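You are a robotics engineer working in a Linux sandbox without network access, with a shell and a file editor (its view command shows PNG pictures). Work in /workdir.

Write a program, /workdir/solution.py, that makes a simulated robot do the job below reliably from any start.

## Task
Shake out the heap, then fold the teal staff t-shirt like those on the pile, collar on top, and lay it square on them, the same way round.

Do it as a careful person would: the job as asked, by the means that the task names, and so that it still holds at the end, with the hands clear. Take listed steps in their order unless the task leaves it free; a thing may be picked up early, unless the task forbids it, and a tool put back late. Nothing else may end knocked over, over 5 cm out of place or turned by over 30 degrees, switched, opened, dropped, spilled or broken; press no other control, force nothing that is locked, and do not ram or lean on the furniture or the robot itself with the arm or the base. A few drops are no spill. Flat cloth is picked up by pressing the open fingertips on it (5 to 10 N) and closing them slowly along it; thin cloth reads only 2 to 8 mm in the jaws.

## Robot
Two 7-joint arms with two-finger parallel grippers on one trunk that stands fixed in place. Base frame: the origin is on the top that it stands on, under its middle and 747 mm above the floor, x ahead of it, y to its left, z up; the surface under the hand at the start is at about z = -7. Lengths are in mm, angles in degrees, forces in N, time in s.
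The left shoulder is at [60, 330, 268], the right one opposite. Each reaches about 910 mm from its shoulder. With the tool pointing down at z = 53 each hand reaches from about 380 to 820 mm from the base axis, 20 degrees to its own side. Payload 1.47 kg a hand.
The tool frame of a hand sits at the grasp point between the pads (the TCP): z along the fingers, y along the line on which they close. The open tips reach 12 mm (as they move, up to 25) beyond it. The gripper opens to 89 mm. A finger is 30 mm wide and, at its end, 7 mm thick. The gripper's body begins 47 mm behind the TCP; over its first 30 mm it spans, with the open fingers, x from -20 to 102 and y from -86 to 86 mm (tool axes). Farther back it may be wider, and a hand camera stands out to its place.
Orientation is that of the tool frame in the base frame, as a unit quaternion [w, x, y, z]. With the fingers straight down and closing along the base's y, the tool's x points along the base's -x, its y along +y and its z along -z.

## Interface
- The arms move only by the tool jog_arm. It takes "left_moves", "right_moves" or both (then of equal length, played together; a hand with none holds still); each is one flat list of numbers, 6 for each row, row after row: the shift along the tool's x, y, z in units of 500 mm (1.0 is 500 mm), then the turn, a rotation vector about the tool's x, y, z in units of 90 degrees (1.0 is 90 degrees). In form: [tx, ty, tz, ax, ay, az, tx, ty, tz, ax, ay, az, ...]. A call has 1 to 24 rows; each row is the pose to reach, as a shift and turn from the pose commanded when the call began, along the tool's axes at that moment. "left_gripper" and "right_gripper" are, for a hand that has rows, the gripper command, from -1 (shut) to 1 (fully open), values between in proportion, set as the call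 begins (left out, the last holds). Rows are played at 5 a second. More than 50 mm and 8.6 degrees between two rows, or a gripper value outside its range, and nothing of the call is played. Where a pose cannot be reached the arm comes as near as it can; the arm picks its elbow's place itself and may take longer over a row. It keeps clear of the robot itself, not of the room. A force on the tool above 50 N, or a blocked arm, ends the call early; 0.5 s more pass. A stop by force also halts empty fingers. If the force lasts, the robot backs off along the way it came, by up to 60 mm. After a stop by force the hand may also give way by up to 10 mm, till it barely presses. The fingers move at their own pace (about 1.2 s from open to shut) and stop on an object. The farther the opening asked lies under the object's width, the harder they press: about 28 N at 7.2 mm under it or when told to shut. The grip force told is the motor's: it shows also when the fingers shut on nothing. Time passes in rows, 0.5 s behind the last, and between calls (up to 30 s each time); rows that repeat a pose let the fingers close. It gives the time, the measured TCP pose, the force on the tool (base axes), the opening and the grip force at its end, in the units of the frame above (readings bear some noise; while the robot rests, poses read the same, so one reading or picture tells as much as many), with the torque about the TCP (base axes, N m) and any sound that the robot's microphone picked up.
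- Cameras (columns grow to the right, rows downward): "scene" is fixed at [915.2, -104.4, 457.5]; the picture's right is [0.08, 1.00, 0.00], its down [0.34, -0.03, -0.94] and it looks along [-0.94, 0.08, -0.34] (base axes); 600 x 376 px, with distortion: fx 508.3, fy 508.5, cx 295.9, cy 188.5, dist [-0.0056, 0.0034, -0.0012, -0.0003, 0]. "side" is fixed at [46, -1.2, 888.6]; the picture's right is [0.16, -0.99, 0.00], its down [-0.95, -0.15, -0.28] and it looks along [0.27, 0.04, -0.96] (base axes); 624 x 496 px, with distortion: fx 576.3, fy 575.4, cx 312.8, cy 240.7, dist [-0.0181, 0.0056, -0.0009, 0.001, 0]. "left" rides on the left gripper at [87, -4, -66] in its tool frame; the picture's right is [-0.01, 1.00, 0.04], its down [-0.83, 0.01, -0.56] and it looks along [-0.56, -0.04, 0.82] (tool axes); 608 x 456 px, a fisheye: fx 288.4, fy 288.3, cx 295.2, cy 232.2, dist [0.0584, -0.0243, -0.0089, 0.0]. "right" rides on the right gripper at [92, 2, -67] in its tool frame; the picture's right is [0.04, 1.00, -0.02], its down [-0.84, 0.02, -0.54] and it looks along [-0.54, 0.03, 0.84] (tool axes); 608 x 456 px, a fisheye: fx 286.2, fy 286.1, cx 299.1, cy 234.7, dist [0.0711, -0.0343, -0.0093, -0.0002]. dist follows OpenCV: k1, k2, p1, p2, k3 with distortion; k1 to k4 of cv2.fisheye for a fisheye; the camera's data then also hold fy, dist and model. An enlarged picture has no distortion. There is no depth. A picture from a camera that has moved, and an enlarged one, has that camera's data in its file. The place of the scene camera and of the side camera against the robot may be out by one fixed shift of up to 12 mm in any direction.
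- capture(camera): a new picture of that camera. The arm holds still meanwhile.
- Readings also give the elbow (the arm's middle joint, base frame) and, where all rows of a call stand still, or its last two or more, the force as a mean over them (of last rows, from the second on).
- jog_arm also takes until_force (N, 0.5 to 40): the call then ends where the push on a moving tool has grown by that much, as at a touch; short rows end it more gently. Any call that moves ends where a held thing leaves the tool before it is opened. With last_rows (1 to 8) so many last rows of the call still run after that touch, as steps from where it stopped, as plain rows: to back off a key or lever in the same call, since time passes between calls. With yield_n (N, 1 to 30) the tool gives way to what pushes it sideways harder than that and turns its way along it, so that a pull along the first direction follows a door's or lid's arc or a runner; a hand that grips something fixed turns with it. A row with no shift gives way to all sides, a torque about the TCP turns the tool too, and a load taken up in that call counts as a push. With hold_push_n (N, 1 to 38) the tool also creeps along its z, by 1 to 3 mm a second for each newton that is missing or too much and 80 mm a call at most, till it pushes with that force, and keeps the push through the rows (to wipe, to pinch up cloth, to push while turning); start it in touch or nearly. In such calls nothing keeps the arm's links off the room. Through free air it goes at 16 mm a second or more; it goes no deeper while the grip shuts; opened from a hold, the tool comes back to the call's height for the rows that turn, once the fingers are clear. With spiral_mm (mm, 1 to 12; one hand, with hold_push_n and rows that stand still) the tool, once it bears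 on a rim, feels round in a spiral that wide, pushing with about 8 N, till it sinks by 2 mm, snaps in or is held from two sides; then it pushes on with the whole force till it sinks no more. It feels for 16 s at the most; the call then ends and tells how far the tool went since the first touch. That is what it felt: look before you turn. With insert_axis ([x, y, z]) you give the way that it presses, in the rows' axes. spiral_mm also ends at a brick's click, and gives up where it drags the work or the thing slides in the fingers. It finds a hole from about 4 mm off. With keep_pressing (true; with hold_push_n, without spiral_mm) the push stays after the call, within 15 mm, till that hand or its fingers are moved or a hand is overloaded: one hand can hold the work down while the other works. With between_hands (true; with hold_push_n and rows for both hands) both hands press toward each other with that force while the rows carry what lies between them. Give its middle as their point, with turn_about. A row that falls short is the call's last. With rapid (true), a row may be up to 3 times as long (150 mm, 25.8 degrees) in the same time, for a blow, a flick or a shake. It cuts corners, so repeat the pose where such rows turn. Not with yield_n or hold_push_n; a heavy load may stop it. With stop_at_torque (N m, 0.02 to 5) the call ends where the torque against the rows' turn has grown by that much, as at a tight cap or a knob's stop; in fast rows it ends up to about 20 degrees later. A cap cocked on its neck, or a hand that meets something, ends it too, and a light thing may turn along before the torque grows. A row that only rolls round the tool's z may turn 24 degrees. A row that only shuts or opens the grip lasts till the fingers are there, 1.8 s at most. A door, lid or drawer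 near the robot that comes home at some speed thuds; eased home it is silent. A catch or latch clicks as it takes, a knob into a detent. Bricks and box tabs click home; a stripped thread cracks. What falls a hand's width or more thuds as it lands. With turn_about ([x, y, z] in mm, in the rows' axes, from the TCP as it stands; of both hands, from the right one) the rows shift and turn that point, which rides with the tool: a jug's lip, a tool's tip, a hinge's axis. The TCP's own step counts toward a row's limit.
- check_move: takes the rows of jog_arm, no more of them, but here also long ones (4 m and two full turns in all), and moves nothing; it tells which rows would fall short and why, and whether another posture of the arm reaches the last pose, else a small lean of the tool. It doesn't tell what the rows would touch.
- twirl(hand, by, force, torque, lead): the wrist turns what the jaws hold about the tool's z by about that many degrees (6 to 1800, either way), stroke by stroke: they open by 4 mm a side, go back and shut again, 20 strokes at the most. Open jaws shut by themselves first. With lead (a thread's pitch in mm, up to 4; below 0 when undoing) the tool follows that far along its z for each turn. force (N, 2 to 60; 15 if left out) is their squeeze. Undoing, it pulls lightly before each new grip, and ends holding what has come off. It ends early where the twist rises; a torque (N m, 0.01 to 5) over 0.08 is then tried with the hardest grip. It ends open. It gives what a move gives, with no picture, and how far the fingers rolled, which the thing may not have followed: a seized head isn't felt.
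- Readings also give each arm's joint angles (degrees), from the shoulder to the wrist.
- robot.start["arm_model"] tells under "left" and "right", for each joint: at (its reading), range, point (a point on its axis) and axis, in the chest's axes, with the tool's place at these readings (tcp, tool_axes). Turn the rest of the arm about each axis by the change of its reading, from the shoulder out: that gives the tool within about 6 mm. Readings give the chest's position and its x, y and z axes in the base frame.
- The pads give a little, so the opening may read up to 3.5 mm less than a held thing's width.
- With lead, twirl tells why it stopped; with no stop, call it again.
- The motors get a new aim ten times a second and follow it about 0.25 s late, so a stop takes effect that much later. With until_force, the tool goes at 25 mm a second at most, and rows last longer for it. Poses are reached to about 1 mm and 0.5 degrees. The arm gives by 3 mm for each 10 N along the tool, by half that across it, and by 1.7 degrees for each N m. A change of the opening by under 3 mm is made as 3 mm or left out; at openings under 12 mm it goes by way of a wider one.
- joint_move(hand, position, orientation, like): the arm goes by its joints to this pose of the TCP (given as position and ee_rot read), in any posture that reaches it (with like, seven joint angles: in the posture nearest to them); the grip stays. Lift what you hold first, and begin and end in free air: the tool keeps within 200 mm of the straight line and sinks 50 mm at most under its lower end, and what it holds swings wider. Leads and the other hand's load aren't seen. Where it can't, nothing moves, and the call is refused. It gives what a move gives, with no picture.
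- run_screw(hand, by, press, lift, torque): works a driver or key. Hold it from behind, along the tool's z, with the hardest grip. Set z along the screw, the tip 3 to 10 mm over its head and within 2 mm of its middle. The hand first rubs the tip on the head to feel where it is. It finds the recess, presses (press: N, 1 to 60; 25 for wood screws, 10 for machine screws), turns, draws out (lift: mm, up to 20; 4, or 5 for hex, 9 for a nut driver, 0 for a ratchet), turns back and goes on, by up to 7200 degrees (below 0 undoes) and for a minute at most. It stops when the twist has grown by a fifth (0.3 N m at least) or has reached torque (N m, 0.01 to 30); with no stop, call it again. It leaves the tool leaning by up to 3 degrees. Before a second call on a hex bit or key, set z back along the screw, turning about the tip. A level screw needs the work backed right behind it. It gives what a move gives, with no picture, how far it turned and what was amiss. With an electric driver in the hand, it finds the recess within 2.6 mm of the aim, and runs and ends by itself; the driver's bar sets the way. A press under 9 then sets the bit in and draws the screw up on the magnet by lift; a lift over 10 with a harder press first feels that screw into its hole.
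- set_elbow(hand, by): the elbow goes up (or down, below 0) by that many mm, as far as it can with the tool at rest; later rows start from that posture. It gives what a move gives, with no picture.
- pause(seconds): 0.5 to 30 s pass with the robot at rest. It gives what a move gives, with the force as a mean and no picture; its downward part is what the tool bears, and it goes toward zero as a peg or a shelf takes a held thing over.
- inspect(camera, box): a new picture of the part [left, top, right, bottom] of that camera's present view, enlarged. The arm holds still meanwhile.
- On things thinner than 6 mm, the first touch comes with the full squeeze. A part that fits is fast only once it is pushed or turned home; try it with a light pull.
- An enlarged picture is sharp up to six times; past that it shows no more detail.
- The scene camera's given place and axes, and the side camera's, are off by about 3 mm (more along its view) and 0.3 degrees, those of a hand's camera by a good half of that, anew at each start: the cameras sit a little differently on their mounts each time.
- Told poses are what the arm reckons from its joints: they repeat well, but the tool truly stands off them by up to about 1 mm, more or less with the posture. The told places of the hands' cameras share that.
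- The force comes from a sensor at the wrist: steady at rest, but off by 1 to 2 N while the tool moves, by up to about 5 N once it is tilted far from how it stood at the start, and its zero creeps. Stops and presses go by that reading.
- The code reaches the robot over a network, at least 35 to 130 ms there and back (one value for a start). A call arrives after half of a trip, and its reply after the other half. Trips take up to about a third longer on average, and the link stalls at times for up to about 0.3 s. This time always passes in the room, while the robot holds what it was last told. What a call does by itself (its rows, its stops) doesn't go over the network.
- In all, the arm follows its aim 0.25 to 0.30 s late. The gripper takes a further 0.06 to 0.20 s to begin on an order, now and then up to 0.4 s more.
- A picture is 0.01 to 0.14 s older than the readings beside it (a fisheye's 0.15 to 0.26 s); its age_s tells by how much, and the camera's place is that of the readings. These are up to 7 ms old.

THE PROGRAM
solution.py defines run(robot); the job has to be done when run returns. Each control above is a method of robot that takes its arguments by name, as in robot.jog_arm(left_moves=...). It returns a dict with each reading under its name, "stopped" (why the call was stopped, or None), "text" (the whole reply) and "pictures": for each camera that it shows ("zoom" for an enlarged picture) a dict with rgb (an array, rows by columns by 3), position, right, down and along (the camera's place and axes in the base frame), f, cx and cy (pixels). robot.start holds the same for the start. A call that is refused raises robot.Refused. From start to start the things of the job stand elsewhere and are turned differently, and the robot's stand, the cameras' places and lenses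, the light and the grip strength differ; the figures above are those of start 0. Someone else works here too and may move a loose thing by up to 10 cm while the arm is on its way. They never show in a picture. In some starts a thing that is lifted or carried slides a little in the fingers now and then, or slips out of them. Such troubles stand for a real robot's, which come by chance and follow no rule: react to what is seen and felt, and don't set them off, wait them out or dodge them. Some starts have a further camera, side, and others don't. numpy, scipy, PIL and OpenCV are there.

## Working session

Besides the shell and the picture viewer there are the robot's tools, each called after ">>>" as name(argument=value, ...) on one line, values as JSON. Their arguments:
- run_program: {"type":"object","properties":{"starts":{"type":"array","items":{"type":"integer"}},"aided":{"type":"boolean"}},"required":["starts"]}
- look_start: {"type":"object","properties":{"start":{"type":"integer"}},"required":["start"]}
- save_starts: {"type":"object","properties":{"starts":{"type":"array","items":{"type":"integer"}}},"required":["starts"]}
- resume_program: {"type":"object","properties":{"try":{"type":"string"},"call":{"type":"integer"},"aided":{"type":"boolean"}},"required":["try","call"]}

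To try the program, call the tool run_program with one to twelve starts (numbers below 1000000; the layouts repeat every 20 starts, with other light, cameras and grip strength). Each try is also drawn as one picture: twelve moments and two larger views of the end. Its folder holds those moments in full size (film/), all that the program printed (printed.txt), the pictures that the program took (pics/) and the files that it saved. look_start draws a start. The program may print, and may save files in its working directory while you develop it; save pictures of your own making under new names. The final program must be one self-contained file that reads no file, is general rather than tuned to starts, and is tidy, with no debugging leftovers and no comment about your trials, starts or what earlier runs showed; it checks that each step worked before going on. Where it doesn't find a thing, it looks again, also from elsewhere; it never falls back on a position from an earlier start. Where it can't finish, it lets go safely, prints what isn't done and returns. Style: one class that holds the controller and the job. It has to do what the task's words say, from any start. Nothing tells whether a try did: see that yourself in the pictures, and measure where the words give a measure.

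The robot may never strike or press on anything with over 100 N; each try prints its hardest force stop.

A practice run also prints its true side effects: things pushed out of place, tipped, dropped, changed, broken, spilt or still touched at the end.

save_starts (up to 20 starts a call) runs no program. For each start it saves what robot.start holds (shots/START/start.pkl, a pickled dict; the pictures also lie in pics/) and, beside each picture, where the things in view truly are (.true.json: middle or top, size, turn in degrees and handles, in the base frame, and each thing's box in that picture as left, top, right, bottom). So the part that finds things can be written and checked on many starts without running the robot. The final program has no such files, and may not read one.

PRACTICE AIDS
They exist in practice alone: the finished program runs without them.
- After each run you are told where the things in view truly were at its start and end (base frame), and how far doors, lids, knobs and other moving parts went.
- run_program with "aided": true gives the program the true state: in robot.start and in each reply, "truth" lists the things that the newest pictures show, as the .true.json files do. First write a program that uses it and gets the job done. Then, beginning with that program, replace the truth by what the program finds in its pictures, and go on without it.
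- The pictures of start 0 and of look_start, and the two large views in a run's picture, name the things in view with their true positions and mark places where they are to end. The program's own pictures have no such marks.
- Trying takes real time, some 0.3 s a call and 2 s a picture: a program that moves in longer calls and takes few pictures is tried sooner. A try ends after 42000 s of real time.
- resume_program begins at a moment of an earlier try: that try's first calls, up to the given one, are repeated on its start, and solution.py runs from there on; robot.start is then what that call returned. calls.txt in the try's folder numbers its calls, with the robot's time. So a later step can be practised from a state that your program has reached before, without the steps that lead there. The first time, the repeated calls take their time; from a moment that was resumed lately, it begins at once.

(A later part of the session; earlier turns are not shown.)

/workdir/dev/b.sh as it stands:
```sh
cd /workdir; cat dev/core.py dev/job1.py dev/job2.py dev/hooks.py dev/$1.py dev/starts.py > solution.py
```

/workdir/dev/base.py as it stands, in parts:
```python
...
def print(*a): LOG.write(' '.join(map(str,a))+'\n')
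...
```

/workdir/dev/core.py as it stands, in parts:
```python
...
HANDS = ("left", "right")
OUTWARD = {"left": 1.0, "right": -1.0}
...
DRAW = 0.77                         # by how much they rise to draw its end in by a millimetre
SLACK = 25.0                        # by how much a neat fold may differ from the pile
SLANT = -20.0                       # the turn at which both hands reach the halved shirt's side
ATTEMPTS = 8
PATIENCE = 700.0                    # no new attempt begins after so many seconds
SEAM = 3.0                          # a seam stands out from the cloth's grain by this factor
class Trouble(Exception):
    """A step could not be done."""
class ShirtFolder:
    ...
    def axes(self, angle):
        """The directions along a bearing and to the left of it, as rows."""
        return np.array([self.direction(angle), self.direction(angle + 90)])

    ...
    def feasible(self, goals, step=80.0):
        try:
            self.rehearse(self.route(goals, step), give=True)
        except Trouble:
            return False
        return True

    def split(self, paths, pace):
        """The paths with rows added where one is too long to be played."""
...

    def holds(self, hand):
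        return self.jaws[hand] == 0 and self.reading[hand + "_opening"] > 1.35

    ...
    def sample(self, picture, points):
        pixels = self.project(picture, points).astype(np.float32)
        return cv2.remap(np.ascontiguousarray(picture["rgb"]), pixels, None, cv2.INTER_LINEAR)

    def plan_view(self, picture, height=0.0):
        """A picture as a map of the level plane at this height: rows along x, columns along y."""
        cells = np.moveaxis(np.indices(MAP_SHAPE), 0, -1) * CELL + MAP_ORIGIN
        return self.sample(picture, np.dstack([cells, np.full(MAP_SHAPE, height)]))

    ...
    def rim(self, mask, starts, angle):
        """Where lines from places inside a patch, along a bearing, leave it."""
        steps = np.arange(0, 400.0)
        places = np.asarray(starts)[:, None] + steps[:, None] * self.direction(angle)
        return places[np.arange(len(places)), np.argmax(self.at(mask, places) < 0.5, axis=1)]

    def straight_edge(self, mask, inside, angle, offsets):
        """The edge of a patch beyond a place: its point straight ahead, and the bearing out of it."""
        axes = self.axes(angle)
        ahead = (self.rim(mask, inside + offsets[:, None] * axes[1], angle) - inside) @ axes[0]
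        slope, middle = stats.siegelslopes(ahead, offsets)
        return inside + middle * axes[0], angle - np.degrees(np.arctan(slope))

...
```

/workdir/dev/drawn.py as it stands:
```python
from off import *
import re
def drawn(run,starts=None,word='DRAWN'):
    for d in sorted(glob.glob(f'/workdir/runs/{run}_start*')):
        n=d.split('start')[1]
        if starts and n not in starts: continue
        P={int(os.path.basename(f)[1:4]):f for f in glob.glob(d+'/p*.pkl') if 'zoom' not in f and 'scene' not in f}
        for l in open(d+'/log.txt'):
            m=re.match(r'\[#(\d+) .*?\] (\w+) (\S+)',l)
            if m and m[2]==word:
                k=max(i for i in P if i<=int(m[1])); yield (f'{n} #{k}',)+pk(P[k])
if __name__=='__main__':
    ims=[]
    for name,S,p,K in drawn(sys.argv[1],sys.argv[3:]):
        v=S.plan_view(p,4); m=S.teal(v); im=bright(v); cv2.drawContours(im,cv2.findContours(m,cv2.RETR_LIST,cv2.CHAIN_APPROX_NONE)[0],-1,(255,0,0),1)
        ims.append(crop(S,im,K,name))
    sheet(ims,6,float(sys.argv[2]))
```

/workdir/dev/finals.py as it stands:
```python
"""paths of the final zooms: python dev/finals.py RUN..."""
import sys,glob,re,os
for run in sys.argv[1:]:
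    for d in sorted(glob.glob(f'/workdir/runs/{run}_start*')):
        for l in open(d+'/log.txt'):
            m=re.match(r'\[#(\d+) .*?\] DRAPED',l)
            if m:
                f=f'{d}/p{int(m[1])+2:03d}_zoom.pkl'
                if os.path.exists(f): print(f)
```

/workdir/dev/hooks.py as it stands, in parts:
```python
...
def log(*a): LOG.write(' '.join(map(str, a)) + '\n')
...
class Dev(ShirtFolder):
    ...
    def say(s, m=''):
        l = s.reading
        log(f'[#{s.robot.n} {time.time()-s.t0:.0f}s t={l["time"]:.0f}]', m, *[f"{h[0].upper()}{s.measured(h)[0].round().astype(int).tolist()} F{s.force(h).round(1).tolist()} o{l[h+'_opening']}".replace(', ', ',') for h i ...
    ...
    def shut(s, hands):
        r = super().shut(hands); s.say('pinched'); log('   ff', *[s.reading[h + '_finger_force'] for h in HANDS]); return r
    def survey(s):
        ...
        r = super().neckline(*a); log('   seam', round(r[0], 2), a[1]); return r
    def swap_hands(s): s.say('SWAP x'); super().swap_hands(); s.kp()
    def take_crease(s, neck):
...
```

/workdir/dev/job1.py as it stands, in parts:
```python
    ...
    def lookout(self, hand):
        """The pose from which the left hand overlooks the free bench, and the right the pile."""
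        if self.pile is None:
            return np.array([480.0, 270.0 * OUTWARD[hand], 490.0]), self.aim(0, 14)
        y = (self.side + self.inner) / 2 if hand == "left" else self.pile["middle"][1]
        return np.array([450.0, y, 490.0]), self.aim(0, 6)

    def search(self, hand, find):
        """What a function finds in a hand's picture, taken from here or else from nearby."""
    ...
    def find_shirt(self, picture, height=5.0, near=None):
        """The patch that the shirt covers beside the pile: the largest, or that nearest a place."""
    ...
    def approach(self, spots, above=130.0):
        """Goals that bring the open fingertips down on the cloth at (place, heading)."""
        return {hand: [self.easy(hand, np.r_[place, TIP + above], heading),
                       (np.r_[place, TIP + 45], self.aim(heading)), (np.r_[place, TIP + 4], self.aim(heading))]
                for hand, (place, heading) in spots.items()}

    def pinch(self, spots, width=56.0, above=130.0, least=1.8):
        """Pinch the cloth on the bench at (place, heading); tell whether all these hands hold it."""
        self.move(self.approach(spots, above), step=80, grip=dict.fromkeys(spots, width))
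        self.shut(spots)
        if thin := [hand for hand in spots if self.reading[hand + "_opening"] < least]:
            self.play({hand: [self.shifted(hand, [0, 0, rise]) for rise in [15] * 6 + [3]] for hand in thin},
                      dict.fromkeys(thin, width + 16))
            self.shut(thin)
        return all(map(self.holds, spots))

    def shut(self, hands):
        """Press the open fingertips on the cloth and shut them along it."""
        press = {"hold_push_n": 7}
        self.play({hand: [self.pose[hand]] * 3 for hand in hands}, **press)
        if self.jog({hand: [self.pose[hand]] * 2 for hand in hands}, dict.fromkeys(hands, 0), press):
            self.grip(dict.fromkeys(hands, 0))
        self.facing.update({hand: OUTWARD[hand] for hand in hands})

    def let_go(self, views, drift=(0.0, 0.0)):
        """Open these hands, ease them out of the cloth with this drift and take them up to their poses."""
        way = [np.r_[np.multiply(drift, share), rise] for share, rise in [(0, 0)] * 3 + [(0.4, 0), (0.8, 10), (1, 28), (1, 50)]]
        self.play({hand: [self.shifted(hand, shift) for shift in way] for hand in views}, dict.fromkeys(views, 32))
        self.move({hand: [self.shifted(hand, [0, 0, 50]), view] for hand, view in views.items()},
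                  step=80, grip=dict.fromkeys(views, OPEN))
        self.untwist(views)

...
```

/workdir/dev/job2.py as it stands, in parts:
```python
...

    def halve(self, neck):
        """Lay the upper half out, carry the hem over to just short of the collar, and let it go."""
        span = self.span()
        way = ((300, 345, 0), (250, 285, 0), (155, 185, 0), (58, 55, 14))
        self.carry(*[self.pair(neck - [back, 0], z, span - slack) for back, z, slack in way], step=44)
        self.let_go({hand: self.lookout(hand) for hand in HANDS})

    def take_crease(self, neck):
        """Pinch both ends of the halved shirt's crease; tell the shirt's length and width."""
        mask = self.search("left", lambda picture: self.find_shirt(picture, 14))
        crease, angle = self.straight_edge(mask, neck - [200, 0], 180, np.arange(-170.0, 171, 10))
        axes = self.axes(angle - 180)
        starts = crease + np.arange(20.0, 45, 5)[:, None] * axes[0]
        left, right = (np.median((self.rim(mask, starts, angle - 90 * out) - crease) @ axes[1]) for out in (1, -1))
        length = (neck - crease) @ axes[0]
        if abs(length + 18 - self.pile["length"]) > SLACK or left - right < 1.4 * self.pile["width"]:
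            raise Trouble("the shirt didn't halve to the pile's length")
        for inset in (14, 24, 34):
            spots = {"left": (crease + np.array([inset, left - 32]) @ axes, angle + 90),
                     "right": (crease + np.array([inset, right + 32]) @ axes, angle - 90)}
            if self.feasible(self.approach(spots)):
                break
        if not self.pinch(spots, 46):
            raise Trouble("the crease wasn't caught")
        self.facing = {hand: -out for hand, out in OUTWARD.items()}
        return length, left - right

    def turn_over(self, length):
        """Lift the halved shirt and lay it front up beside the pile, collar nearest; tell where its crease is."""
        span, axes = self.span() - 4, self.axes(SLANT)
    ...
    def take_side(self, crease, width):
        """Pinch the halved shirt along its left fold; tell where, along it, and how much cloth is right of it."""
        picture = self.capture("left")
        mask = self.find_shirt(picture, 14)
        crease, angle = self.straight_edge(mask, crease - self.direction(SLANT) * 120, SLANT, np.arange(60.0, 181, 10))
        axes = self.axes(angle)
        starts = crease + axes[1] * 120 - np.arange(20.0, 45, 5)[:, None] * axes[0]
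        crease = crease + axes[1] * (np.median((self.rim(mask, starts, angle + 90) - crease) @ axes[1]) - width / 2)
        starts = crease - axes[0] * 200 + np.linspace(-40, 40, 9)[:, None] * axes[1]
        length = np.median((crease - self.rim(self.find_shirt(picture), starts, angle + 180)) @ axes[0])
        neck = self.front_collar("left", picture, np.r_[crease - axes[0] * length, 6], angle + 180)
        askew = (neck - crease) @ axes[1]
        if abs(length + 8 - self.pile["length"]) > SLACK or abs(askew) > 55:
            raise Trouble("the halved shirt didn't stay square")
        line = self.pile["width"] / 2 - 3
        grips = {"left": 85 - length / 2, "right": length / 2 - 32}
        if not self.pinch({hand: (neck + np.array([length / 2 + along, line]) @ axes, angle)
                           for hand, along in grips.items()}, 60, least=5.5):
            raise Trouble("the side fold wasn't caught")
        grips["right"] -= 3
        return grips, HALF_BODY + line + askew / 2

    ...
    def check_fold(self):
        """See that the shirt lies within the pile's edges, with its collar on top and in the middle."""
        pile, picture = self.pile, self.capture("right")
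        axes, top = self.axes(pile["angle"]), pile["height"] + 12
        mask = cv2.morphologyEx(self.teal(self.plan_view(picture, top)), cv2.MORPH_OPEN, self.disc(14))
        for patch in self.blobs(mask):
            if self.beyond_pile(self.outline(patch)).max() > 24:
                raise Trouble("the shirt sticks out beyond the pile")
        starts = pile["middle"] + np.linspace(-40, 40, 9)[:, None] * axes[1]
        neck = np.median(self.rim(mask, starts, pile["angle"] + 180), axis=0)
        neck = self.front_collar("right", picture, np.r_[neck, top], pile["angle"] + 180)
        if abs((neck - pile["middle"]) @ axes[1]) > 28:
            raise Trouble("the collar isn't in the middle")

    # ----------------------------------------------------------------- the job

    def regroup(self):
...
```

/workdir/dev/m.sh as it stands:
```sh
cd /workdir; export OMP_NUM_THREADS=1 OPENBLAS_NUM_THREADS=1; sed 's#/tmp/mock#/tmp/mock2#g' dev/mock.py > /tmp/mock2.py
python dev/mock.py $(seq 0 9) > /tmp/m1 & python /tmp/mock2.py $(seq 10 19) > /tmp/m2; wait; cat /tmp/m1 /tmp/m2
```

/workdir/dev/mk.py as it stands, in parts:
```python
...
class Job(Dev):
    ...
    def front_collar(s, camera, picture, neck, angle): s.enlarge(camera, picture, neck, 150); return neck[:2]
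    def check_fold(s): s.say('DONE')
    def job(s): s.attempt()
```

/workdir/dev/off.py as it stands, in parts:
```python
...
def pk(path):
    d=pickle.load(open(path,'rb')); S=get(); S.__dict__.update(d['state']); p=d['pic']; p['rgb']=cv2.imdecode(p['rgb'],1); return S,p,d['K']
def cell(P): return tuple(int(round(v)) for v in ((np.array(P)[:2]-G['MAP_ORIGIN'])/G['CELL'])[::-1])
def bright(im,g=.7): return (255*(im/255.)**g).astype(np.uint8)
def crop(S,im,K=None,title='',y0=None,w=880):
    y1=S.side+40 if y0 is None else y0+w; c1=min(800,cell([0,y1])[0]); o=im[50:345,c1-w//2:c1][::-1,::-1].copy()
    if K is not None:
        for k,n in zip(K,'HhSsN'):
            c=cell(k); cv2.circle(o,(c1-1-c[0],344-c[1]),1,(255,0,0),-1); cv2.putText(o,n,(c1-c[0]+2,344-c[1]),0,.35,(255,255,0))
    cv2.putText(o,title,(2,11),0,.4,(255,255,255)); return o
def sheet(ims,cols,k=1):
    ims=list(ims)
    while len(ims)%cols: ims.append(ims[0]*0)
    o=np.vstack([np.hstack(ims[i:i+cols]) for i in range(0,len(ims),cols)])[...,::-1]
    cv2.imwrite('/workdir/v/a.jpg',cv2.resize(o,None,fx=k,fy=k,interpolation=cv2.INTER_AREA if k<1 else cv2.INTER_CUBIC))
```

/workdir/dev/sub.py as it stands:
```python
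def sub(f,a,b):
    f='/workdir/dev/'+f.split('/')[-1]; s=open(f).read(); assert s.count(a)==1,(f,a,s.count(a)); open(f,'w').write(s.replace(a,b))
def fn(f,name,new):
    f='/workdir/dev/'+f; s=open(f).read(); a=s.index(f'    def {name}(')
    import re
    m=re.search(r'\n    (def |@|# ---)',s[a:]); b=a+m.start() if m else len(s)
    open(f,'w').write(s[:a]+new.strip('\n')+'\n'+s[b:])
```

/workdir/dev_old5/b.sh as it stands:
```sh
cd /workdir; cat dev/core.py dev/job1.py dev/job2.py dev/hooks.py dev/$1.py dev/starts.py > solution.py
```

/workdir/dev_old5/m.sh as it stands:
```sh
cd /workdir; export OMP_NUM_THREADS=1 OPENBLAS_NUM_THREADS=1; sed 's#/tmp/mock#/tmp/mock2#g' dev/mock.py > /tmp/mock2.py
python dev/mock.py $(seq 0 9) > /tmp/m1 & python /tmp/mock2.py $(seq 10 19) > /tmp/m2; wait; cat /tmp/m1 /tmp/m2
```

View /workdir/v/a.jpg

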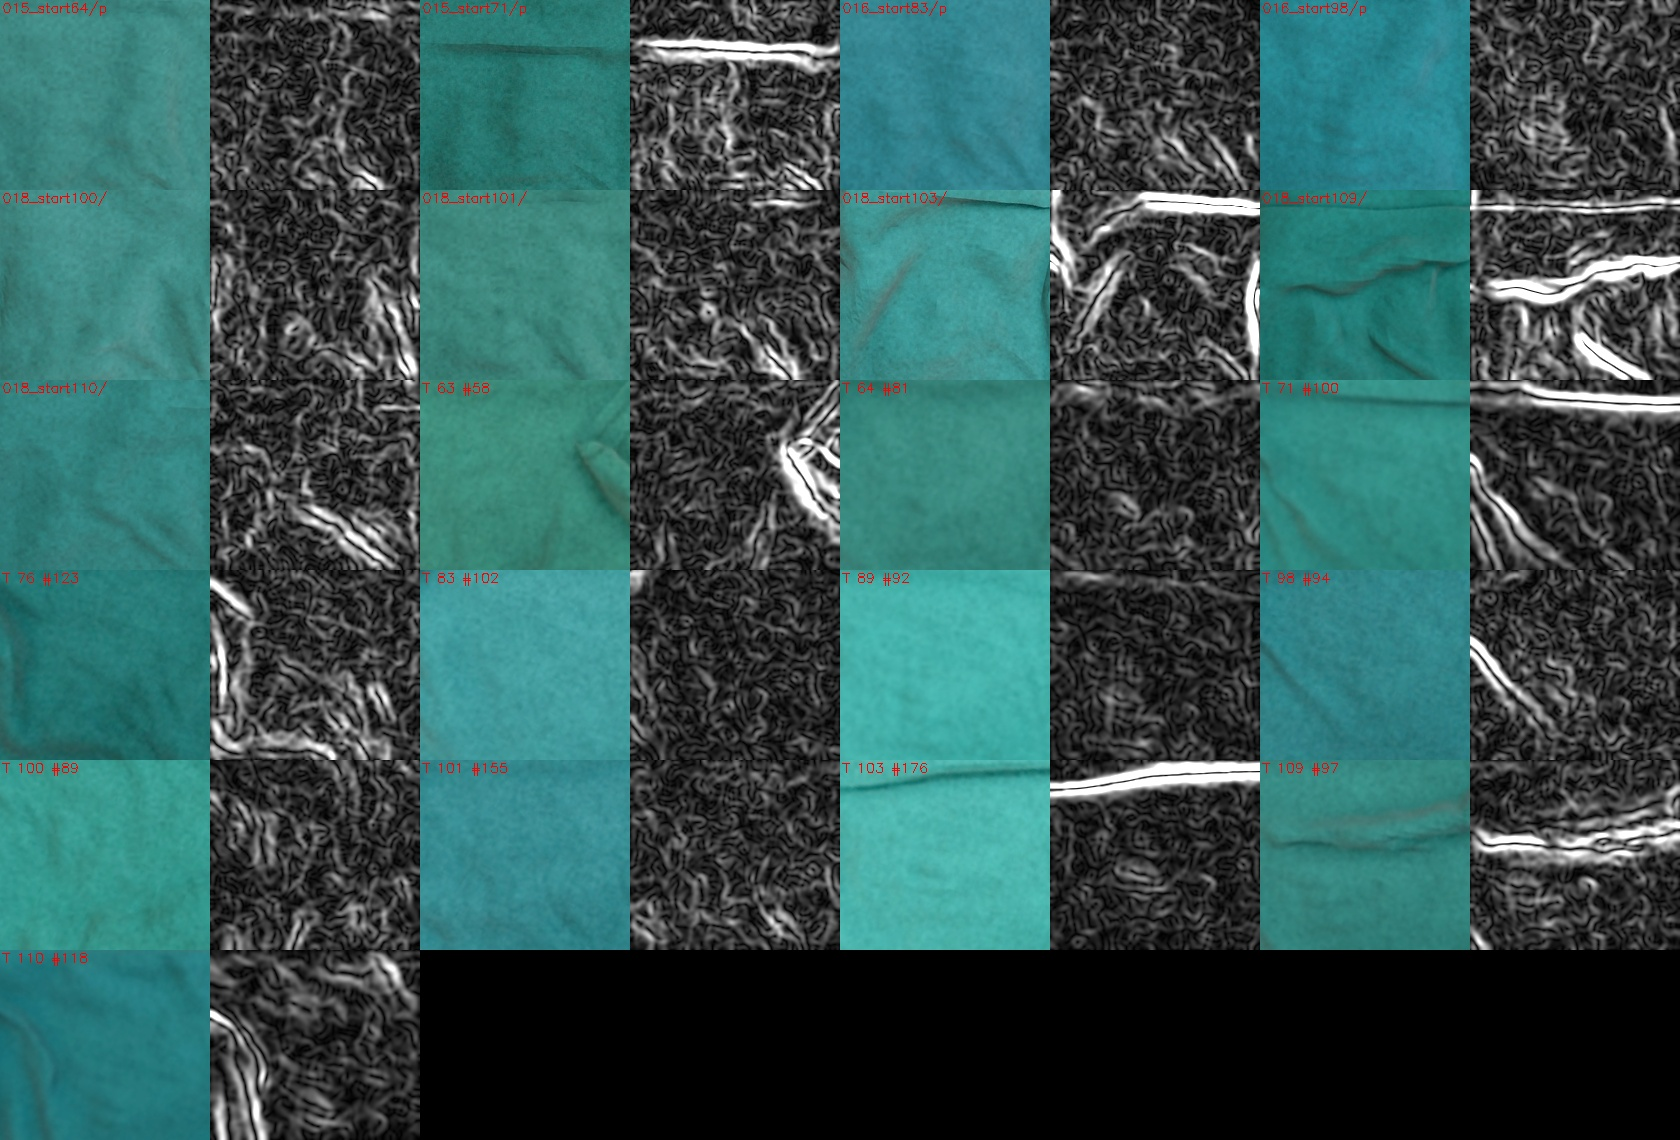

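```bash
cd /workdir && cat > /tmp/ed2.py <<'EOF'
import sys; sys.path.insert(0,'/workdir/dev')
from sub import *
s=open('/workdir/dev/core.py').read()
s+='''
    def smooth(self, picture, neck, angle, right):
        """Whether the chest, which runs from the collar along a bearing, is free of pleats."""
        offsets = np.dstack(np.meshgrid(np.arange(105.0, 290), np.arange(-right, 105.0)))
        places = np.insert(neck[:2] + offsets @ self.axes(angle), 2, neck[2], axis=2)
        shade = np.log(self.sample(picture, places)[..., 1:].sum(axis=2) + 10.0)
        steepness = ndimage.gaussian_gradient_magnitude(shade, 2.5)
        self.dbg = np.mean(steepness > max(0.025, 3 * np.median(steepness))), np.median(steepness)
        return np.mean(steepness > max(0.025, 3 * np.median(steepness))) < 0.04
'''
open('/workdir/dev/core.py','w').write(s)
sub('job2.py','''        if abs(length + 18 - self.pile["length"]) > SLACK or left - right < 1.4 * self.pile["width"]:
            raise Trouble("the shirt didn't halve to the pile's length")
''','''        if left - right < 1.4 * self.pile["width"]:
            raise Trouble("the crease doesn't show")
        self.demand(abs(length + 12 - self.pile["length"]) < SLACK, "the shirt didn't halve to the pile's length")
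''')
sub('job2.py','''        if abs(length + 8 - self.pile["length"]) > SLACK or abs(askew) > 55:
            raise Trouble("the halved shirt didn't stay square")
''','''        self.demand(abs(length - self.pile["length"]) < SLACK and abs(askew) < 55, "the halved shirt didn't stay square")
        self.demand(self.smooth(picture, np.r_[neck, 10], angle, 50), "the halved shirt has a pleat")
''')
sub('job2.py','''60, least=5.5):
            raise Trouble("the side fold wasn't caught")
''','''60, least=BOTH_HALVES):
            raise Trouble("the side fold wasn't caught")
        self.demand(min(map(self.opening, HANDS)) >= BOTH_HALVES, "a hand missed the lower half")
''')
sub('job2.py','''            raise Trouble("the collar isn't in the middle")
''','''            raise Trouble("the collar isn't in the middle")
        if not self.smooth(picture, np.r_[neck, top], pile["angle"], 105):
            raise Trouble("the folded shirt has a pleat")
''')
sub('job2.py','''    def halve(self, neck):''','''    def demand(self, fine, flaw):
        """Give the attempt up over a flaw, as long as there is time for another."""
        if not fine and self.reading["time"] < PATIENCE:
            raise Trouble(flaw)

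    def halve(self, neck):''')
sub('core.py','''    def holds(self, hand):
        return self.jaws[hand] == 0 and self.reading[hand + "_opening"] > 1.35''','''    def opening(self, hand):
        return self.reading[hand + "_opening"]

    def holds(self, hand):
        return self.jaws[hand] == 0 and self.opening(hand) > 1.35''')
sub('job1.py','self.reading[hand + "_opening"] < least','self.opening(hand) < least')
sub('core.py','''SLACK = 25.0                        # by how much a neat fold may differ from the pile
''','''SLACK = 30.0                        # by how much the halved shirt's length may differ from the pile's
BOTH_HALVES = 5.3                   # the least that the jaws read on a fold of the halved shirt
''')
sub('core.py','PATIENCE = 700.0 ','PATIENCE = 1000.0')
sub('hooks.py','''    def swap_hands(s)''','''    def smooth(s, *a):
        r = super().smooth(*a); s.say(f'SMOOTH {100 * s.dbg[0]:.1f}/{100 * s.dbg[1]:.2f}'); return r
    def swap_hands(s)''')
sub('hooks.py',"r = super().shut(hands); s.say('pinched'); log('   ff', *[s.reading[h + '_finger_force'] for h in HANDS]); return r","super().shut(hands); s.say('pinched')")
EOF
python /tmp/ed2.py; cat > dev/full.py <<'EOF'
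class Job(Dev):
    def job(s): s.run()
    def demand(s, fine, flaw):
        if not fine: s.say('FLAW ' + flaw)
    def check_fold(s):
        super().check_fold()
        if s.reading['time'] < LIMIT - 50: raise Trouble('forced')
    def take_from_pile(s):
        r = super().take_from_pile(); s.say(f'FROMPILE {r}'); return r
LIMIT = 340
EOF
sh dev/b.sh full; cat dev/sm.py; cat > /tmp/t5.py <<'EOF'
import sys,subprocess; sys.path.insert(0,'/workdir/dev')
from drawn import *
for f in subprocess.getoutput('python dev/finals.py 015 016 018').split():
    n=int(f[-12:-9]); S,p,K=pk(f[:-12]+f'{n-1:03d}_right.pkl'); P=S.pile
    print(f[14:27],S.smooth(p,np.r_[K[4,:2],57],P['angle'],105),np.round(np.array(S.dbg)*100,2).tolist())
for run in ('015','016','018'):
  for name,S,p,K in drawn(run,None,'TURNED'):
    print('T',name,S.smooth(p,np.r_[K[4,:2],10],-20,50),np.round(np.array(S.dbg)*100,2).tolist())
EOF
python /tmp/t5.py; for r in 012 015 016; do grep -h -B2 TURNED runs/${r}_*/log.txt | grep pinched; done
```

```text
"""short logs: python dev/sm.py run [starts]"""
import sys,glob,re
for f in sorted(glob.glob(f'/workdir/runs/{sys.argv[1]}_start*/log.txt'),key=lambda f:int(f.split('start')[1].split('/')[0])):
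    n=f.split('start')[1].split('/')[0]
    if sys.argv[2:] and n not in sys.argv[2:]: continue
    L=open(f).read().strip().split('\n'); o=[]
    for l in L[:-1]:
        m=re.match(r'\[#(\d+) \d+s t=(\d+)\] (.*?) L\[.*?o([\d.]+) R.*o([\d.]+)$',l)
        if m and not m[3].startswith(('over','high','shaken','trailed','pressed')):
            w=re.sub(r'array|\s+(?=[-\d])(?<=[\[,] )','',m[3])[:60]; o.append(f'p({m[4]},{m[5]})'.replace('88.8','-') if w=='pinched' else f'#{m[1]} {w}')
    print(n,'|',' '.join(o),'|',L[-1][:190])
015_start64/p True [0.51, 0.61]
015_start71/p False [6.19, 0.88]
016_start83/p True [0.27, 0.54]
016_start98/p True [0.0, 0.57]
018_start100/ True [1.05, 0.68]
018_start101/ True [1.27, 0.65]
018_start103/ False [9.26, 0.82]
018_start109/ False [7.27, 0.95]
018_start110/ True [0.97, 0.61]
T 63 #58 False [6.67, 0.73]
T 64 #81 True [0.0, 0.54]
T 71 #100 False [6.43, 0.57]
T 76 #123 True [1.32, 0.7]
T 83 #102 True [0.0, 0.48]
T 89 #92 True [0.0, 0.49]
T 98 #94 True [0.0, 0.59]
T 100 #89 True [0.0, 0.61]
T 101 #155 True [0.1, 0.6]
T 103 #176 False [7.83, 0.51]
T 109 #97 False [5.11, 0.72]
T 110 #118 True [0.46, 0.57]
```

```bash
cd /workdir && cat > /tmp/t6.py <<'EOF'
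import sys; sys.path.insert(0,'/workdir/dev')
from drawn import *
ims=[]
for run in ('015','016','017','018'):
  for name,S,p,K in drawn(run,None,'HALVED'):
    v=S.plan_view(p,14); im=bright(v); mask=S.find_shirt(p,14); neck=K[4,:2]
    crease, angle = S.straight_edge(mask, neck - [200, 0], 180, np.arange(-170.0, 171, 10)); axes=S.axes(angle-180)
    starts = crease + np.arange(20.0, 45, 5)[:, None] * axes[0]
    left, right = (np.median((S.rim(mask, starts, angle - 90 * out) - crease) @ axes[1]) for out in (1, -1))
    dev=[]
    for l in (left-32,right+32):
        e=np.median(S.rim(mask,crease+np.c_[[90]*5,l+np.arange(-12,13,6)]@axes,angle),axis=0); dev.append(round((e-crease)@axes[0]))
        cv2.line(im,cell(crease+[14-23,l]@axes),cell(crease+[14+23,l]@axes),(255,0,255),1)
    print(run,name,round((neck-crease)@axes[0]),round(angle-180,1),round(left-right),dev)
    ims.append(crop(S,im,K,run+' '+name,y0=S.inner-40,w=760))
sheet(ims,5,1)
EOF
python /tmp/t6.py
```

```text
015 63 #51 321 2.2 440 [-6, 4]
015 64 #71 321 -1.9 455 [-3, 9]
015 71 #91 314 0.0 459 [4, 4]
015 73 #63 205 4.4 384 [-2, 16]
015 75 #64 280 -14.9 486 [4, 20]
015 76 #116 332 1.6 443 [6, 10]
016 83 #91 309 3.4 425 [8, 7]
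016 89 #82 308 2.3 460 [4, 7]
016 97 #162 257 -5.7 503 [4, 1]
016 98 #86 320 0.0 482 [8, 2]
018 100 #80 340 0.0 431 [4, 0]
018 101 #147 323 2.3 482 [2, -3]
018 103 #168 325 4.9 472 [3, -10]
018 109 #88 323 -5.2 461 [-28, 6]
018 110 #111 308 2.9 448 [1, 0]
```

View /workdir/v/a.jpg

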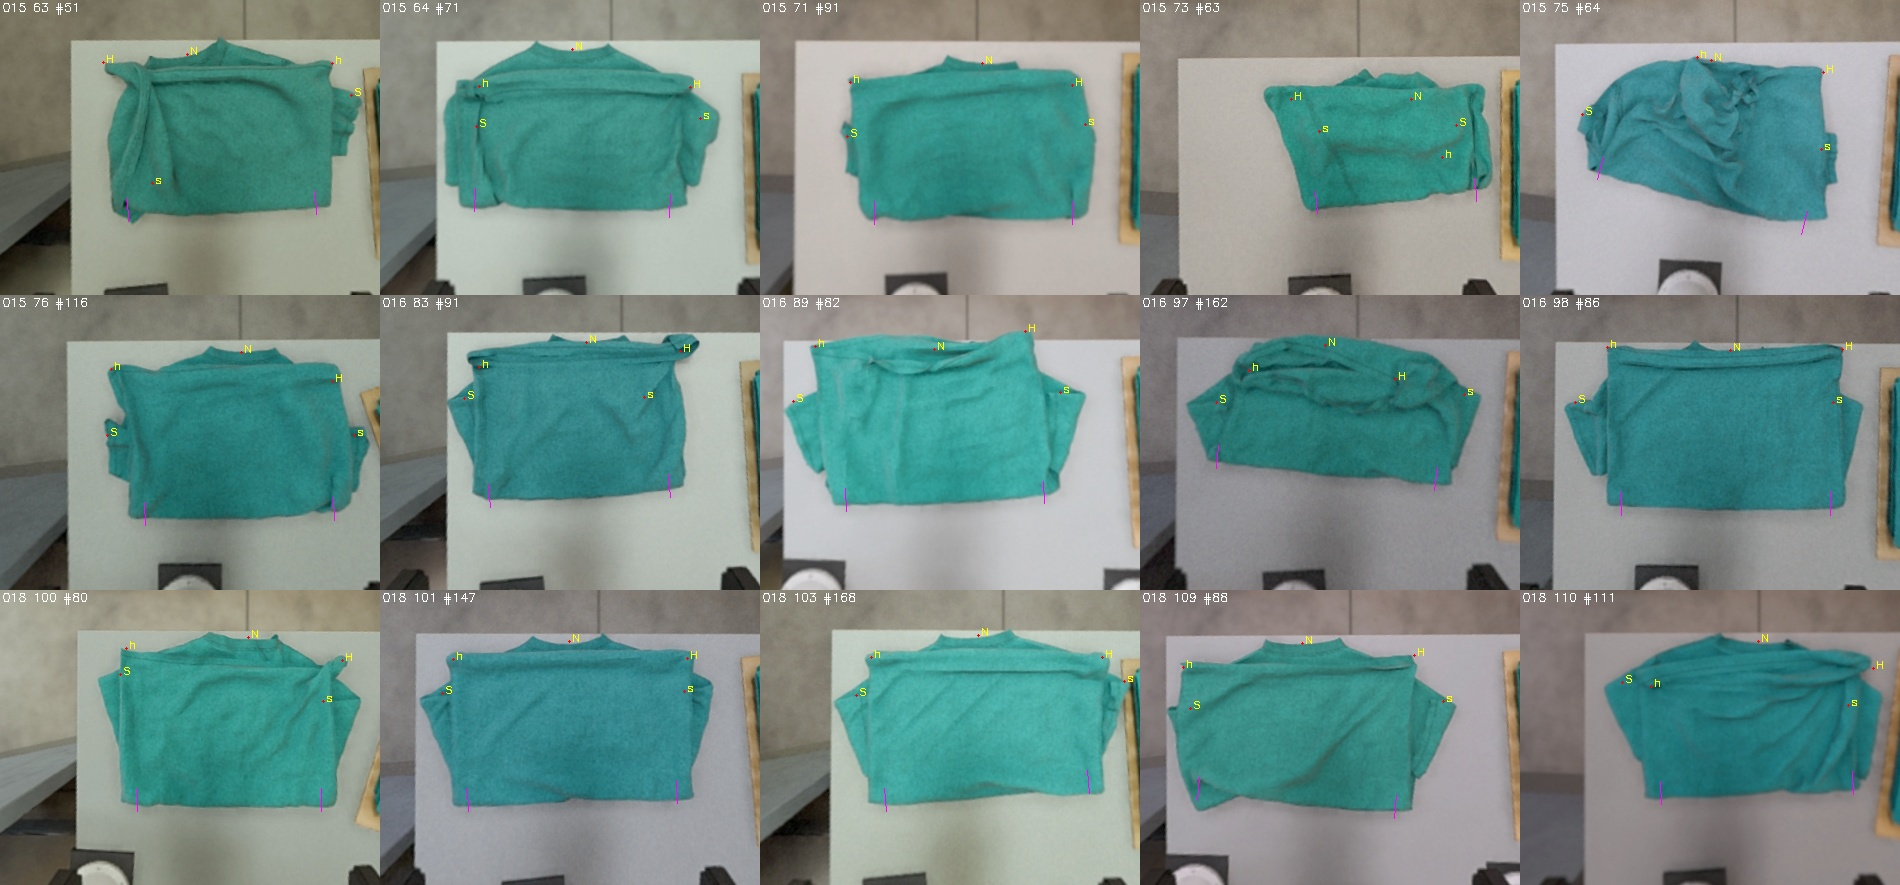

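```bash
cd /workdir && cat > /tmp/ed3.py <<'EOF'
import sys; sys.path.insert(0,'/workdir/dev')
from sub import *
fn('job2.py','take_crease','''
    def take_crease(self, neck):
        """Pinch both ends of the halved shirt's crease; tell the shirt's length and width."""
        mask = self.search("left", lambda picture: self.find_shirt(picture, 14))
        crease, angle = self.straight_edge(mask, neck - [200, 0], 180, np.arange(-170.0, 171, 10))
        axes = self.axes(angle - 180)
        starts = crease + np.arange(20.0, 45, 5)[:, None] * axes[0]
        left, right = (np.median((self.rim(mask, starts, angle - 90 * out) - crease) @ axes[1]) for out in (1, -1))
        if left - right < 1.4 * self.pile["width"]:
            raise Trouble("the crease doesn't show")
        ends = self.rim(mask, crease + np.array([[90, left - 32], [90, right + 32]]) @ axes, angle)
        length = (neck - ends.mean(axis=0)) @ axes[0]
        self.demand(abs(length + 12 - self.pile["length"]) < SLACK, "the shirt didn't halve to the pile's length")
        for inset in range(12, 40, 6):
            spots = {hand: (end + inset * axes[0], angle + 90 * OUTWARD[hand]) for hand, end in zip(HANDS, ends)}
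            if self.feasible(self.approach(spots)):
                break
        if not self.pinch(spots, 46):
            raise Trouble("the crease wasn't caught")
        self.facing = {hand: -out for hand, out in OUTWARD.items()}
        return length, left - right
''')
sub('job2.py','''in way], step=44)
        self.let_go({hand: self.lookout(hand) for hand in HANDS})''','''in way], step=44)
        self.let_go({hand: self.lookout(hand) for hand in HANDS}, [25, 0])''')
sub('job2.py','(58, 55, 14)','(60, 46, 14)')
EOF
python /tmp/ed3.py; sh dev/b.sh mk; time sh dev/m.sh; grep -c infeasible runs/018*/log.txt
```

```text
0 t 236 gap (20, 42, (13, 13)) j3 56 0 | [#121 5s t=236] Trouble('a hand missed the lower half')
1 t 218 gap (16, 106, ()) j3 72 0 | [#113 5s t=218] Trouble('the halved shirt has a pleat')
2 t 221 gap (18, 109, ()) j3 53 0 | [#114 5s t=221] Trouble('the halved shirt has a pleat')
3 t 220 gap (11, 100, ()) j3 71 0 | [#111 5s t=220] Trouble('the halved shirt has a pleat')
4 t 218 gap (15, 105, ()) j3 57 0 | [#112 5s t=218] Trouble('the halved shirt has a pleat')
5 t 217 gap (15, 105, ()) j3 89 0 | [#112 4s t=217] Trouble('the halved shirt has a pleat')
6 t 217 gap (14, 104, ()) j3 60 0 | [#111 4s t=217] Trouble('the halved shirt has a pleat')
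7 t 229 gap (15, 108, ()) j3 57 0 | [#119 5s t=229] Trouble('a hand missed the lower half')
8 t 216 gap (7, 88, (13, 12)) j3 82 0 | [#109 4s t=216] Trouble('the halved shirt has a pleat')
9 t 235 gap (11, 41, (13, 12)) j3 63 0 | [#121 5s t=235] Trouble('a hand missed the lower half')
10 t 218 gap (15, 102, ()) j3 62 0 | [#112 5s t=218] Trouble('the halved shirt has a pleat')
11 t 222 gap (15, 106, ()) j3 58 0 | [#113 5s t=222] Trouble('the halved shirt has a pleat')
12 t 229 gap (15, 109, ()) j3 57 0 | [#117 5s t=229] Trouble('the halved shirt has a pleat')
13 t 215 gap (13, 105, ()) j3 86 0 | [#111 5s t=215] Trouble('the halved shirt has a pleat')
14 t 216 gap (16, 104, ()) j3 73 0 | [#111 5s t=216] Trouble('the halved shirt has a pleat')
15 t 223 gap (13, 108, ()) j3 58 0 | [#114 4s t=223] Trouble('the halved shirt has a pleat')
16 t 219 gap (14, 105, ()) j3 72 0 | [#112 4s t=219] Trouble('the halved shirt has a pleat')
17 t 212 gap (14, 100, ()) j3 62 0 | [#107 4s t=212] Trouble('the halved shirt has a pleat')
18 t 231 gap (12, 105, ()) j3 61 0 | [#119 5s t=231] Trouble('a hand missed the lower half')
19 t 231 gap (1, 102, ()) j3 57 0 | [#119 5s t=231] Trouble('a hand missed the lower half')
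runs/018_start100/log.txt:0
runs/018_start101/log.txt:0
runs/018_start103/log.txt:0
runs/018_start105/log.txt:0
runs/018_start107/log.txt:0
runs/018_start108/log.txt:0
runs/018_start109/log.txt:7
runs/018_start110/log.txt:0
runs/018_start113/log.txt:0
runs/018_start114/log.txt:0
runs/018_start116/log.txt:1
runs/018_start119/log.txt:0
real	0m46.817s
user	1m27.318s
sys	0m4.803s
```

```bash
cd /workdir && sed -i 's/^    def check_fold(s): s.say/    def demand(s, *a): pass\n    def opening(s, h): return max(7, s.reading[h + "_opening"])\n&/' dev/mk.py && sh dev/b.sh mk; sh dev/m.sh; sh dev/b.sh mk2; sh dev/m.sh | cut -c1-260; sh dev/b.sh mk3; sh dev/m.sh
```

```text
0 t 251 gap (16, 121, (17, 10)) j3 56 0 | [#126 5s t=251] DONE
1 t 245 gap (12, 120, (17, 10)) j3 72 0 | [#125 5s t=245] DONE
2 t 245 gap (9, 120, (17, 10)) j3 53 0 | [#125 5s t=245] DONE
3 t 246 gap (11, 100, ()) j3 71 0 | [#123 5s t=246] DONE
4 t 244 gap (15, 105, ()) j3 57 0 | [#124 5s t=244] DONE
5 t 241 gap (15, 105, ()) j3 89 0 | [#123 5s t=241] DONE
6 t 244 gap (14, 104, ()) j3 60 0 | [#123 5s t=244] DONE
7 t 243 gap (15, 108, ()) j3 57 0 | [#124 5s t=243] DONE
8 t 243 gap (7, 88, (13, 12)) j3 82 0 | [#121 5s t=243] DONE
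9 t 253 gap (11, 41, (13, 12)) j3 63 10 | [#127 6s t=253] DONE
10 t 242 gap (15, 102, ()) j3 62 0 | [#123 5s t=242] DONE
11 t 248 gap (11, 120, (17, 10)) j3 58 0 | [#125 5s t=248] DONE
12 t 256 gap (11, 124, (17, 10)) j3 57 0 | [#129 5s t=256] DONE
13 t 241 gap (13, 105, ()) j3 86 0 | [#123 5s t=241] DONE
14 t 240 gap (16, 104, ()) j3 73 0 | [#122 5s t=240] DONE
15 t 249 gap (13, 108, ()) j3 58 0 | [#126 5s t=249] DONE
16 t 243 gap (9, 118, (13, 11)) j3 72 0 | [#123 5s t=243] DONE
17 t 236 gap (14, 100, ()) j3 62 0 | [#118 5s t=236] DONE
18 t 248 gap (10, 120, (17, 10)) j3 61 0 | [#125 5s t=248] DONE
19 t 248 gap (1, 102, ()) j3 57 0 | [#125 5s t=248] DONE
0 t 221 gap (69, 98, ()) j3 16 0 | 682:-380..400(14) 600:-400..400(14) 530:-400..400(11) 480:-340..280(30) 480:-340..280(30) 440:-400..400(22) 440:-400..400(22) 265:-360..400(3)
1 t 219 gap (94, 128, ()) j3 21 0 | 682:-400..400(-7) 600:-400..400(-7) 530:-400..400(-10) 480:-400..400(2) 480:-400..400(2) 440:-400..400(0) 440:-400..400(0) 265:-340..400(0)
2 t 220 gap (82, 127, ()) j3 17 0 | 682:-400..400(-17) 600:-400..400(-17) 530:-400..400(-18) 480:-400..400(0) 480:-400..400(0) 440:-400..400(0) 440:-400..400(0) 265:-340..400(-0)
3 t 220 gap (95, 128, ()) j3 25 0 | 682:-400..400(16) 600:-400..400(16) 530:-400..400(9) 480:-400..400(18) 480:-400..400(18) 440:-400..400(10) 440:-400..400(10) 265:-340..400(0)
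4 t 219 gap (96, 128, ()) j3 21 0 | 682:-400..400(-5) 600:-400..400(-5) 530:-400..400(-14) 480:-400..400(0) 480:-400..400(0) 440:-400..400(0) 440:-400..400(0) 265:-340..400(-0)
5 t 219 gap (91, 127, ()) j3 18 0 | 682:-400..400(-15) 600:-400..400(-15) 530:-400..400(-17) 480:-400..400(0) 480:-400..400(0) 440:-400..400(0) 440:-400..400(0) 265:-340..400(-0)
6 t 220 gap (96, 127, ()) j3 21 0 | 682:-400..400(-2) 600:-400..400(-2) 530:-400..400(-12) 480:-400..400(1) 480:-400..400(1) 440:-400..400(0) 440:-400..400(0) 265:-360..400(-0)
7 t 219 gap (96, 127, ()) j3 20 0 | 682:-400..400(-9) 600:-400..400(-9) 530:-400..400(-17) 480:-400..400(0) 480:-400..400(0) 440:-400..400(0) 440:-400..400(0) 265:-340..400(-0)
8 t 221 gap (80, 125, ()) j3 16 0 | 682:-400..400(-15) 600:-400..400(-15) 530:-400..400(-18) 480:-400..400(0) 480:-400..400(0) 440:-400..400(0) 440:-400..400(0) 265:-360..400(-0)
9 t 220 gap (57, 128, (12, 13)) j3 16 0 | 682:-300..360(17) 600:-340..320(17) 530:-400..400(17) 480:-380..360(30) 480:-380..360(30) 440:-400..400(26) 440:-400..400(26) 265:-380..400(9)
10 t 219 gap (92, 128, ()) j3 23 0 | 682:-400..400(4) 600:-400..400(4) 530:-400..400(-4) 480:-400..400(5) 480:-400..400(5) 440:-400..400(0) 440:-400..400(0) 265:-340..400(0)
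11 t 217 gap (94, 126, ()) j3 18 0 | 682:-400..400(-11) 600:-400..400(-11) 530:-400..400(-13) 480:-400..400(0) 480:-400..400(0) 440:-400..400(0) 440:-400..400(0) 265:-340..400(-0)
12 t 221 gap (82, 128, ()) j3 17 0 | 682:-400..400(-15) 600:-400..400(-15) 530:-400..400(-18) 480:-400..400(0) 480:-400..400(0) 440:-400..400(0) 440:-400..400(0) 265:-340..400(-0)
13 t 216 gap (91, 124, ()) j3 18 0 | 682:-400..400(-15) 600:-400..400(-15) 530:-400..400(-17) 480:-400..400(0) 480:-400..400(0) 440:-400..400(0) 440:-400..400(0) 265:-360..400(-0)
14 t 218 gap (95, 128, ()) j3 21 0 | 682:-400..400(-7) 600:-400..400(-7) 530:-400..400(-12) 480:-400..400(2) 480:-400..400(2) 440:-400..400(0) 440:-400..400(0) 265:-340..400(0)
15 t 219 gap (86, 127, ()) j3 17 0 | 682:-400..400(-15) 600:-400..400(-15) 530:-400..400(-17) 480:-400..400(0) 480:-400..400(0) 440:-400..400(0) 440:-400..400(0) 265:-360..400(-0)
16 t 221 gap (88, 127, ()) j3 20 0 | 682:-400..400(-8) 600:-400..400(-8) 530:-400..400(-14) 480:-400..400(0) 480:-400..400(0) 440:-400..400(0) 440:-400..400(0) 265:-340..400(-0)
17 t 217 gap (96, 125, ()) j3 19 0 | 682:-400..400(-7) 600:-400..400(-7) 530:-400..400(-10) 480:-400..400(0) 480:-400..400(0) 440:-400..400(0) 440:-400..400(0) 265:-360..400(-0)
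18 t 219 gap (82, 127, ()) j3 18 0 | 682:-400..400(-9) 600:-400..400(-9) 530:-400..400(-11) 480:-400..400(0) 480:-400..400(0) 440:-400..400(0) 440:-400..400(0) 265:-320..400(-0)
19 t 220 gap (77, 68, ()) j3 21 0 | 682:-400..400(10) 600:-400..400(10) 530:-400..400(4) 480:-400..400(17) 480:-400..400(17) 440:-400..400(10) 440:-400..400(10) 265:-340..400(0)
0 t 129 gap (10, 54, (16, 15)) j3 31 0 | [ 346. -377.] -12 (0, 17, 12) (0, 12, 11) (0, 27, 12) (0, 24, 12)
1 t 138 gap (9, 32, (16, 15)) j3 35 0 | [ 352. -249.] 8 (0, 8, 11) (0, 5, 12) (0, 10, 12) (0, 9, 12)
2 t 138 gap (10, 56, (16, 15)) j3 29 0 | [ 346. -196.] 10 (0, 1, 14) (0, -2, 16) (0, 5, 14) (0, 5, 14)
3 t 133 gap (8, 32, (16, 15)) j3 41 0 | [ 346. -278.] 7 (0, 8, 12) (0, 6, 12) (0, 5, 12) (0, 3, 12)
4 t 137 gap (12, 30, (16, 15)) j3 26 0 | [ 332. -194.] 7 (0, 8, 13) (0, 5, 13) (0, 10, 13) (0, 9, 13)
5 t 132 gap (12, 54, (16, 15)) j3 36 0 | [ 344. -206.] -5 (0, 16, 12) (0, 11, 12) (0, 19, 12) (0, 19, 12)
6 t 132 gap (12, 54, (16, 15)) j3 39 0 | [ 360. -196.] 5 (0, 9, 12) (0, 5, 12) (0, 11, 12) (0, 9, 12)
7 t 129 gap (12, 53, (16, 15)) j3 42 0 | [ 357. -169.] 0 (0, 13, 12) (0, 9, 12) (0, 18, 12) (0, 17, 12)
8 t 137 gap (11, 56, (16, 15)) j3 27 0 | [ 326. -191.] 5 (0, 6, 14) (0, 2, 14) (0, 8, 14) (0, 7, 14)
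9 t 140 gap (9, 56, (16, 15)) j3 39 0 | [ 364. -450.] 10 (8, 13, 11) (10, 9, 14) (9, 15, 12) (6, 10, 11)
10 t 127 gap (11, 54, (16, 15)) j3 42 0 | [ 343. -197.] -5 (0, 13, 12) (0, 7, 12) (0, 20, 12) (0, 19, 12)
11 t 135 gap (11, 29, (17, 10)) j3 40 0 | [ 369. -219.] 3 (0, 10, 13) (0, 5, 13) (0, 16, 13) (0, 10, 13)
12 t 137 gap (10, 29, (17, 10)) j3 28 0 | [ 349. -203.] 8 (0, 3, 13) (0, 0, 13) (0, 6, 13) (0, 6, 13)
13 t 137 gap (12, 56, (16, 15)) j3 25 0 | [ 332. -179.] 3 (0, 9, 12) (0, 6, 12) (0, 14, 12) (0, 13, 12)
14 t 130 gap (8, 55, (16, 15)) j3 39 0 | [ 365. -218.] 0 (0, 9, 12) (0, 8, 12) (0, 17, 12) (0, 16, 12)
15 t 135 gap (12, 55, (16, 15)) j3 42 0 | [ 364. -199.] 2 (0, 10, 13) (0, 5, 13) (0, 13, 13) (0, 9, 13)
16 t 139 gap (-1, 30, (13, 11)) j3 75 0 | [ 338. -210.] 24 (0, -1, 27) (0, -2, 45) (0, 0, 13) (0, -1, 16)
17 t 132 gap (8, 56, (16, 15)) j3 31 0 | [ 356. -225.] -3 (0, 15, 12) (0, 10, 12) (0, 18, 12) (0, 17, 12)
18 t 138 gap (10, 29, (17, 10)) j3 28 0 | [ 335. -234.] 4 (0, 8, 13) (0, 5, 13) (0, 11, 13) (0, 11, 13)
19 t 133 gap (9, 56, (16, 15)) j3 38 0 | [ 339. -286.] 5 (0, 8, 13) (0, 5, 15) (0, 5, 12) (0, 3, 14)
```

```bash
cd /workdir && python - <<'EOF'
import sys; sys.path.insert(0,'/workdir/dev')
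from sub import *
sub('job2.py','"left": 85 - length / 2,','"left": min(85 - length / 2, length / 2 - 237),')
EOF
sh dev/b.sh mk && python dev/mock.py 16 && sh dev/b.sh full
```

```text
16 t 243 gap (9, 118, (13, 11)) j3 72 0 | [#123 5s t=243] DONE
```

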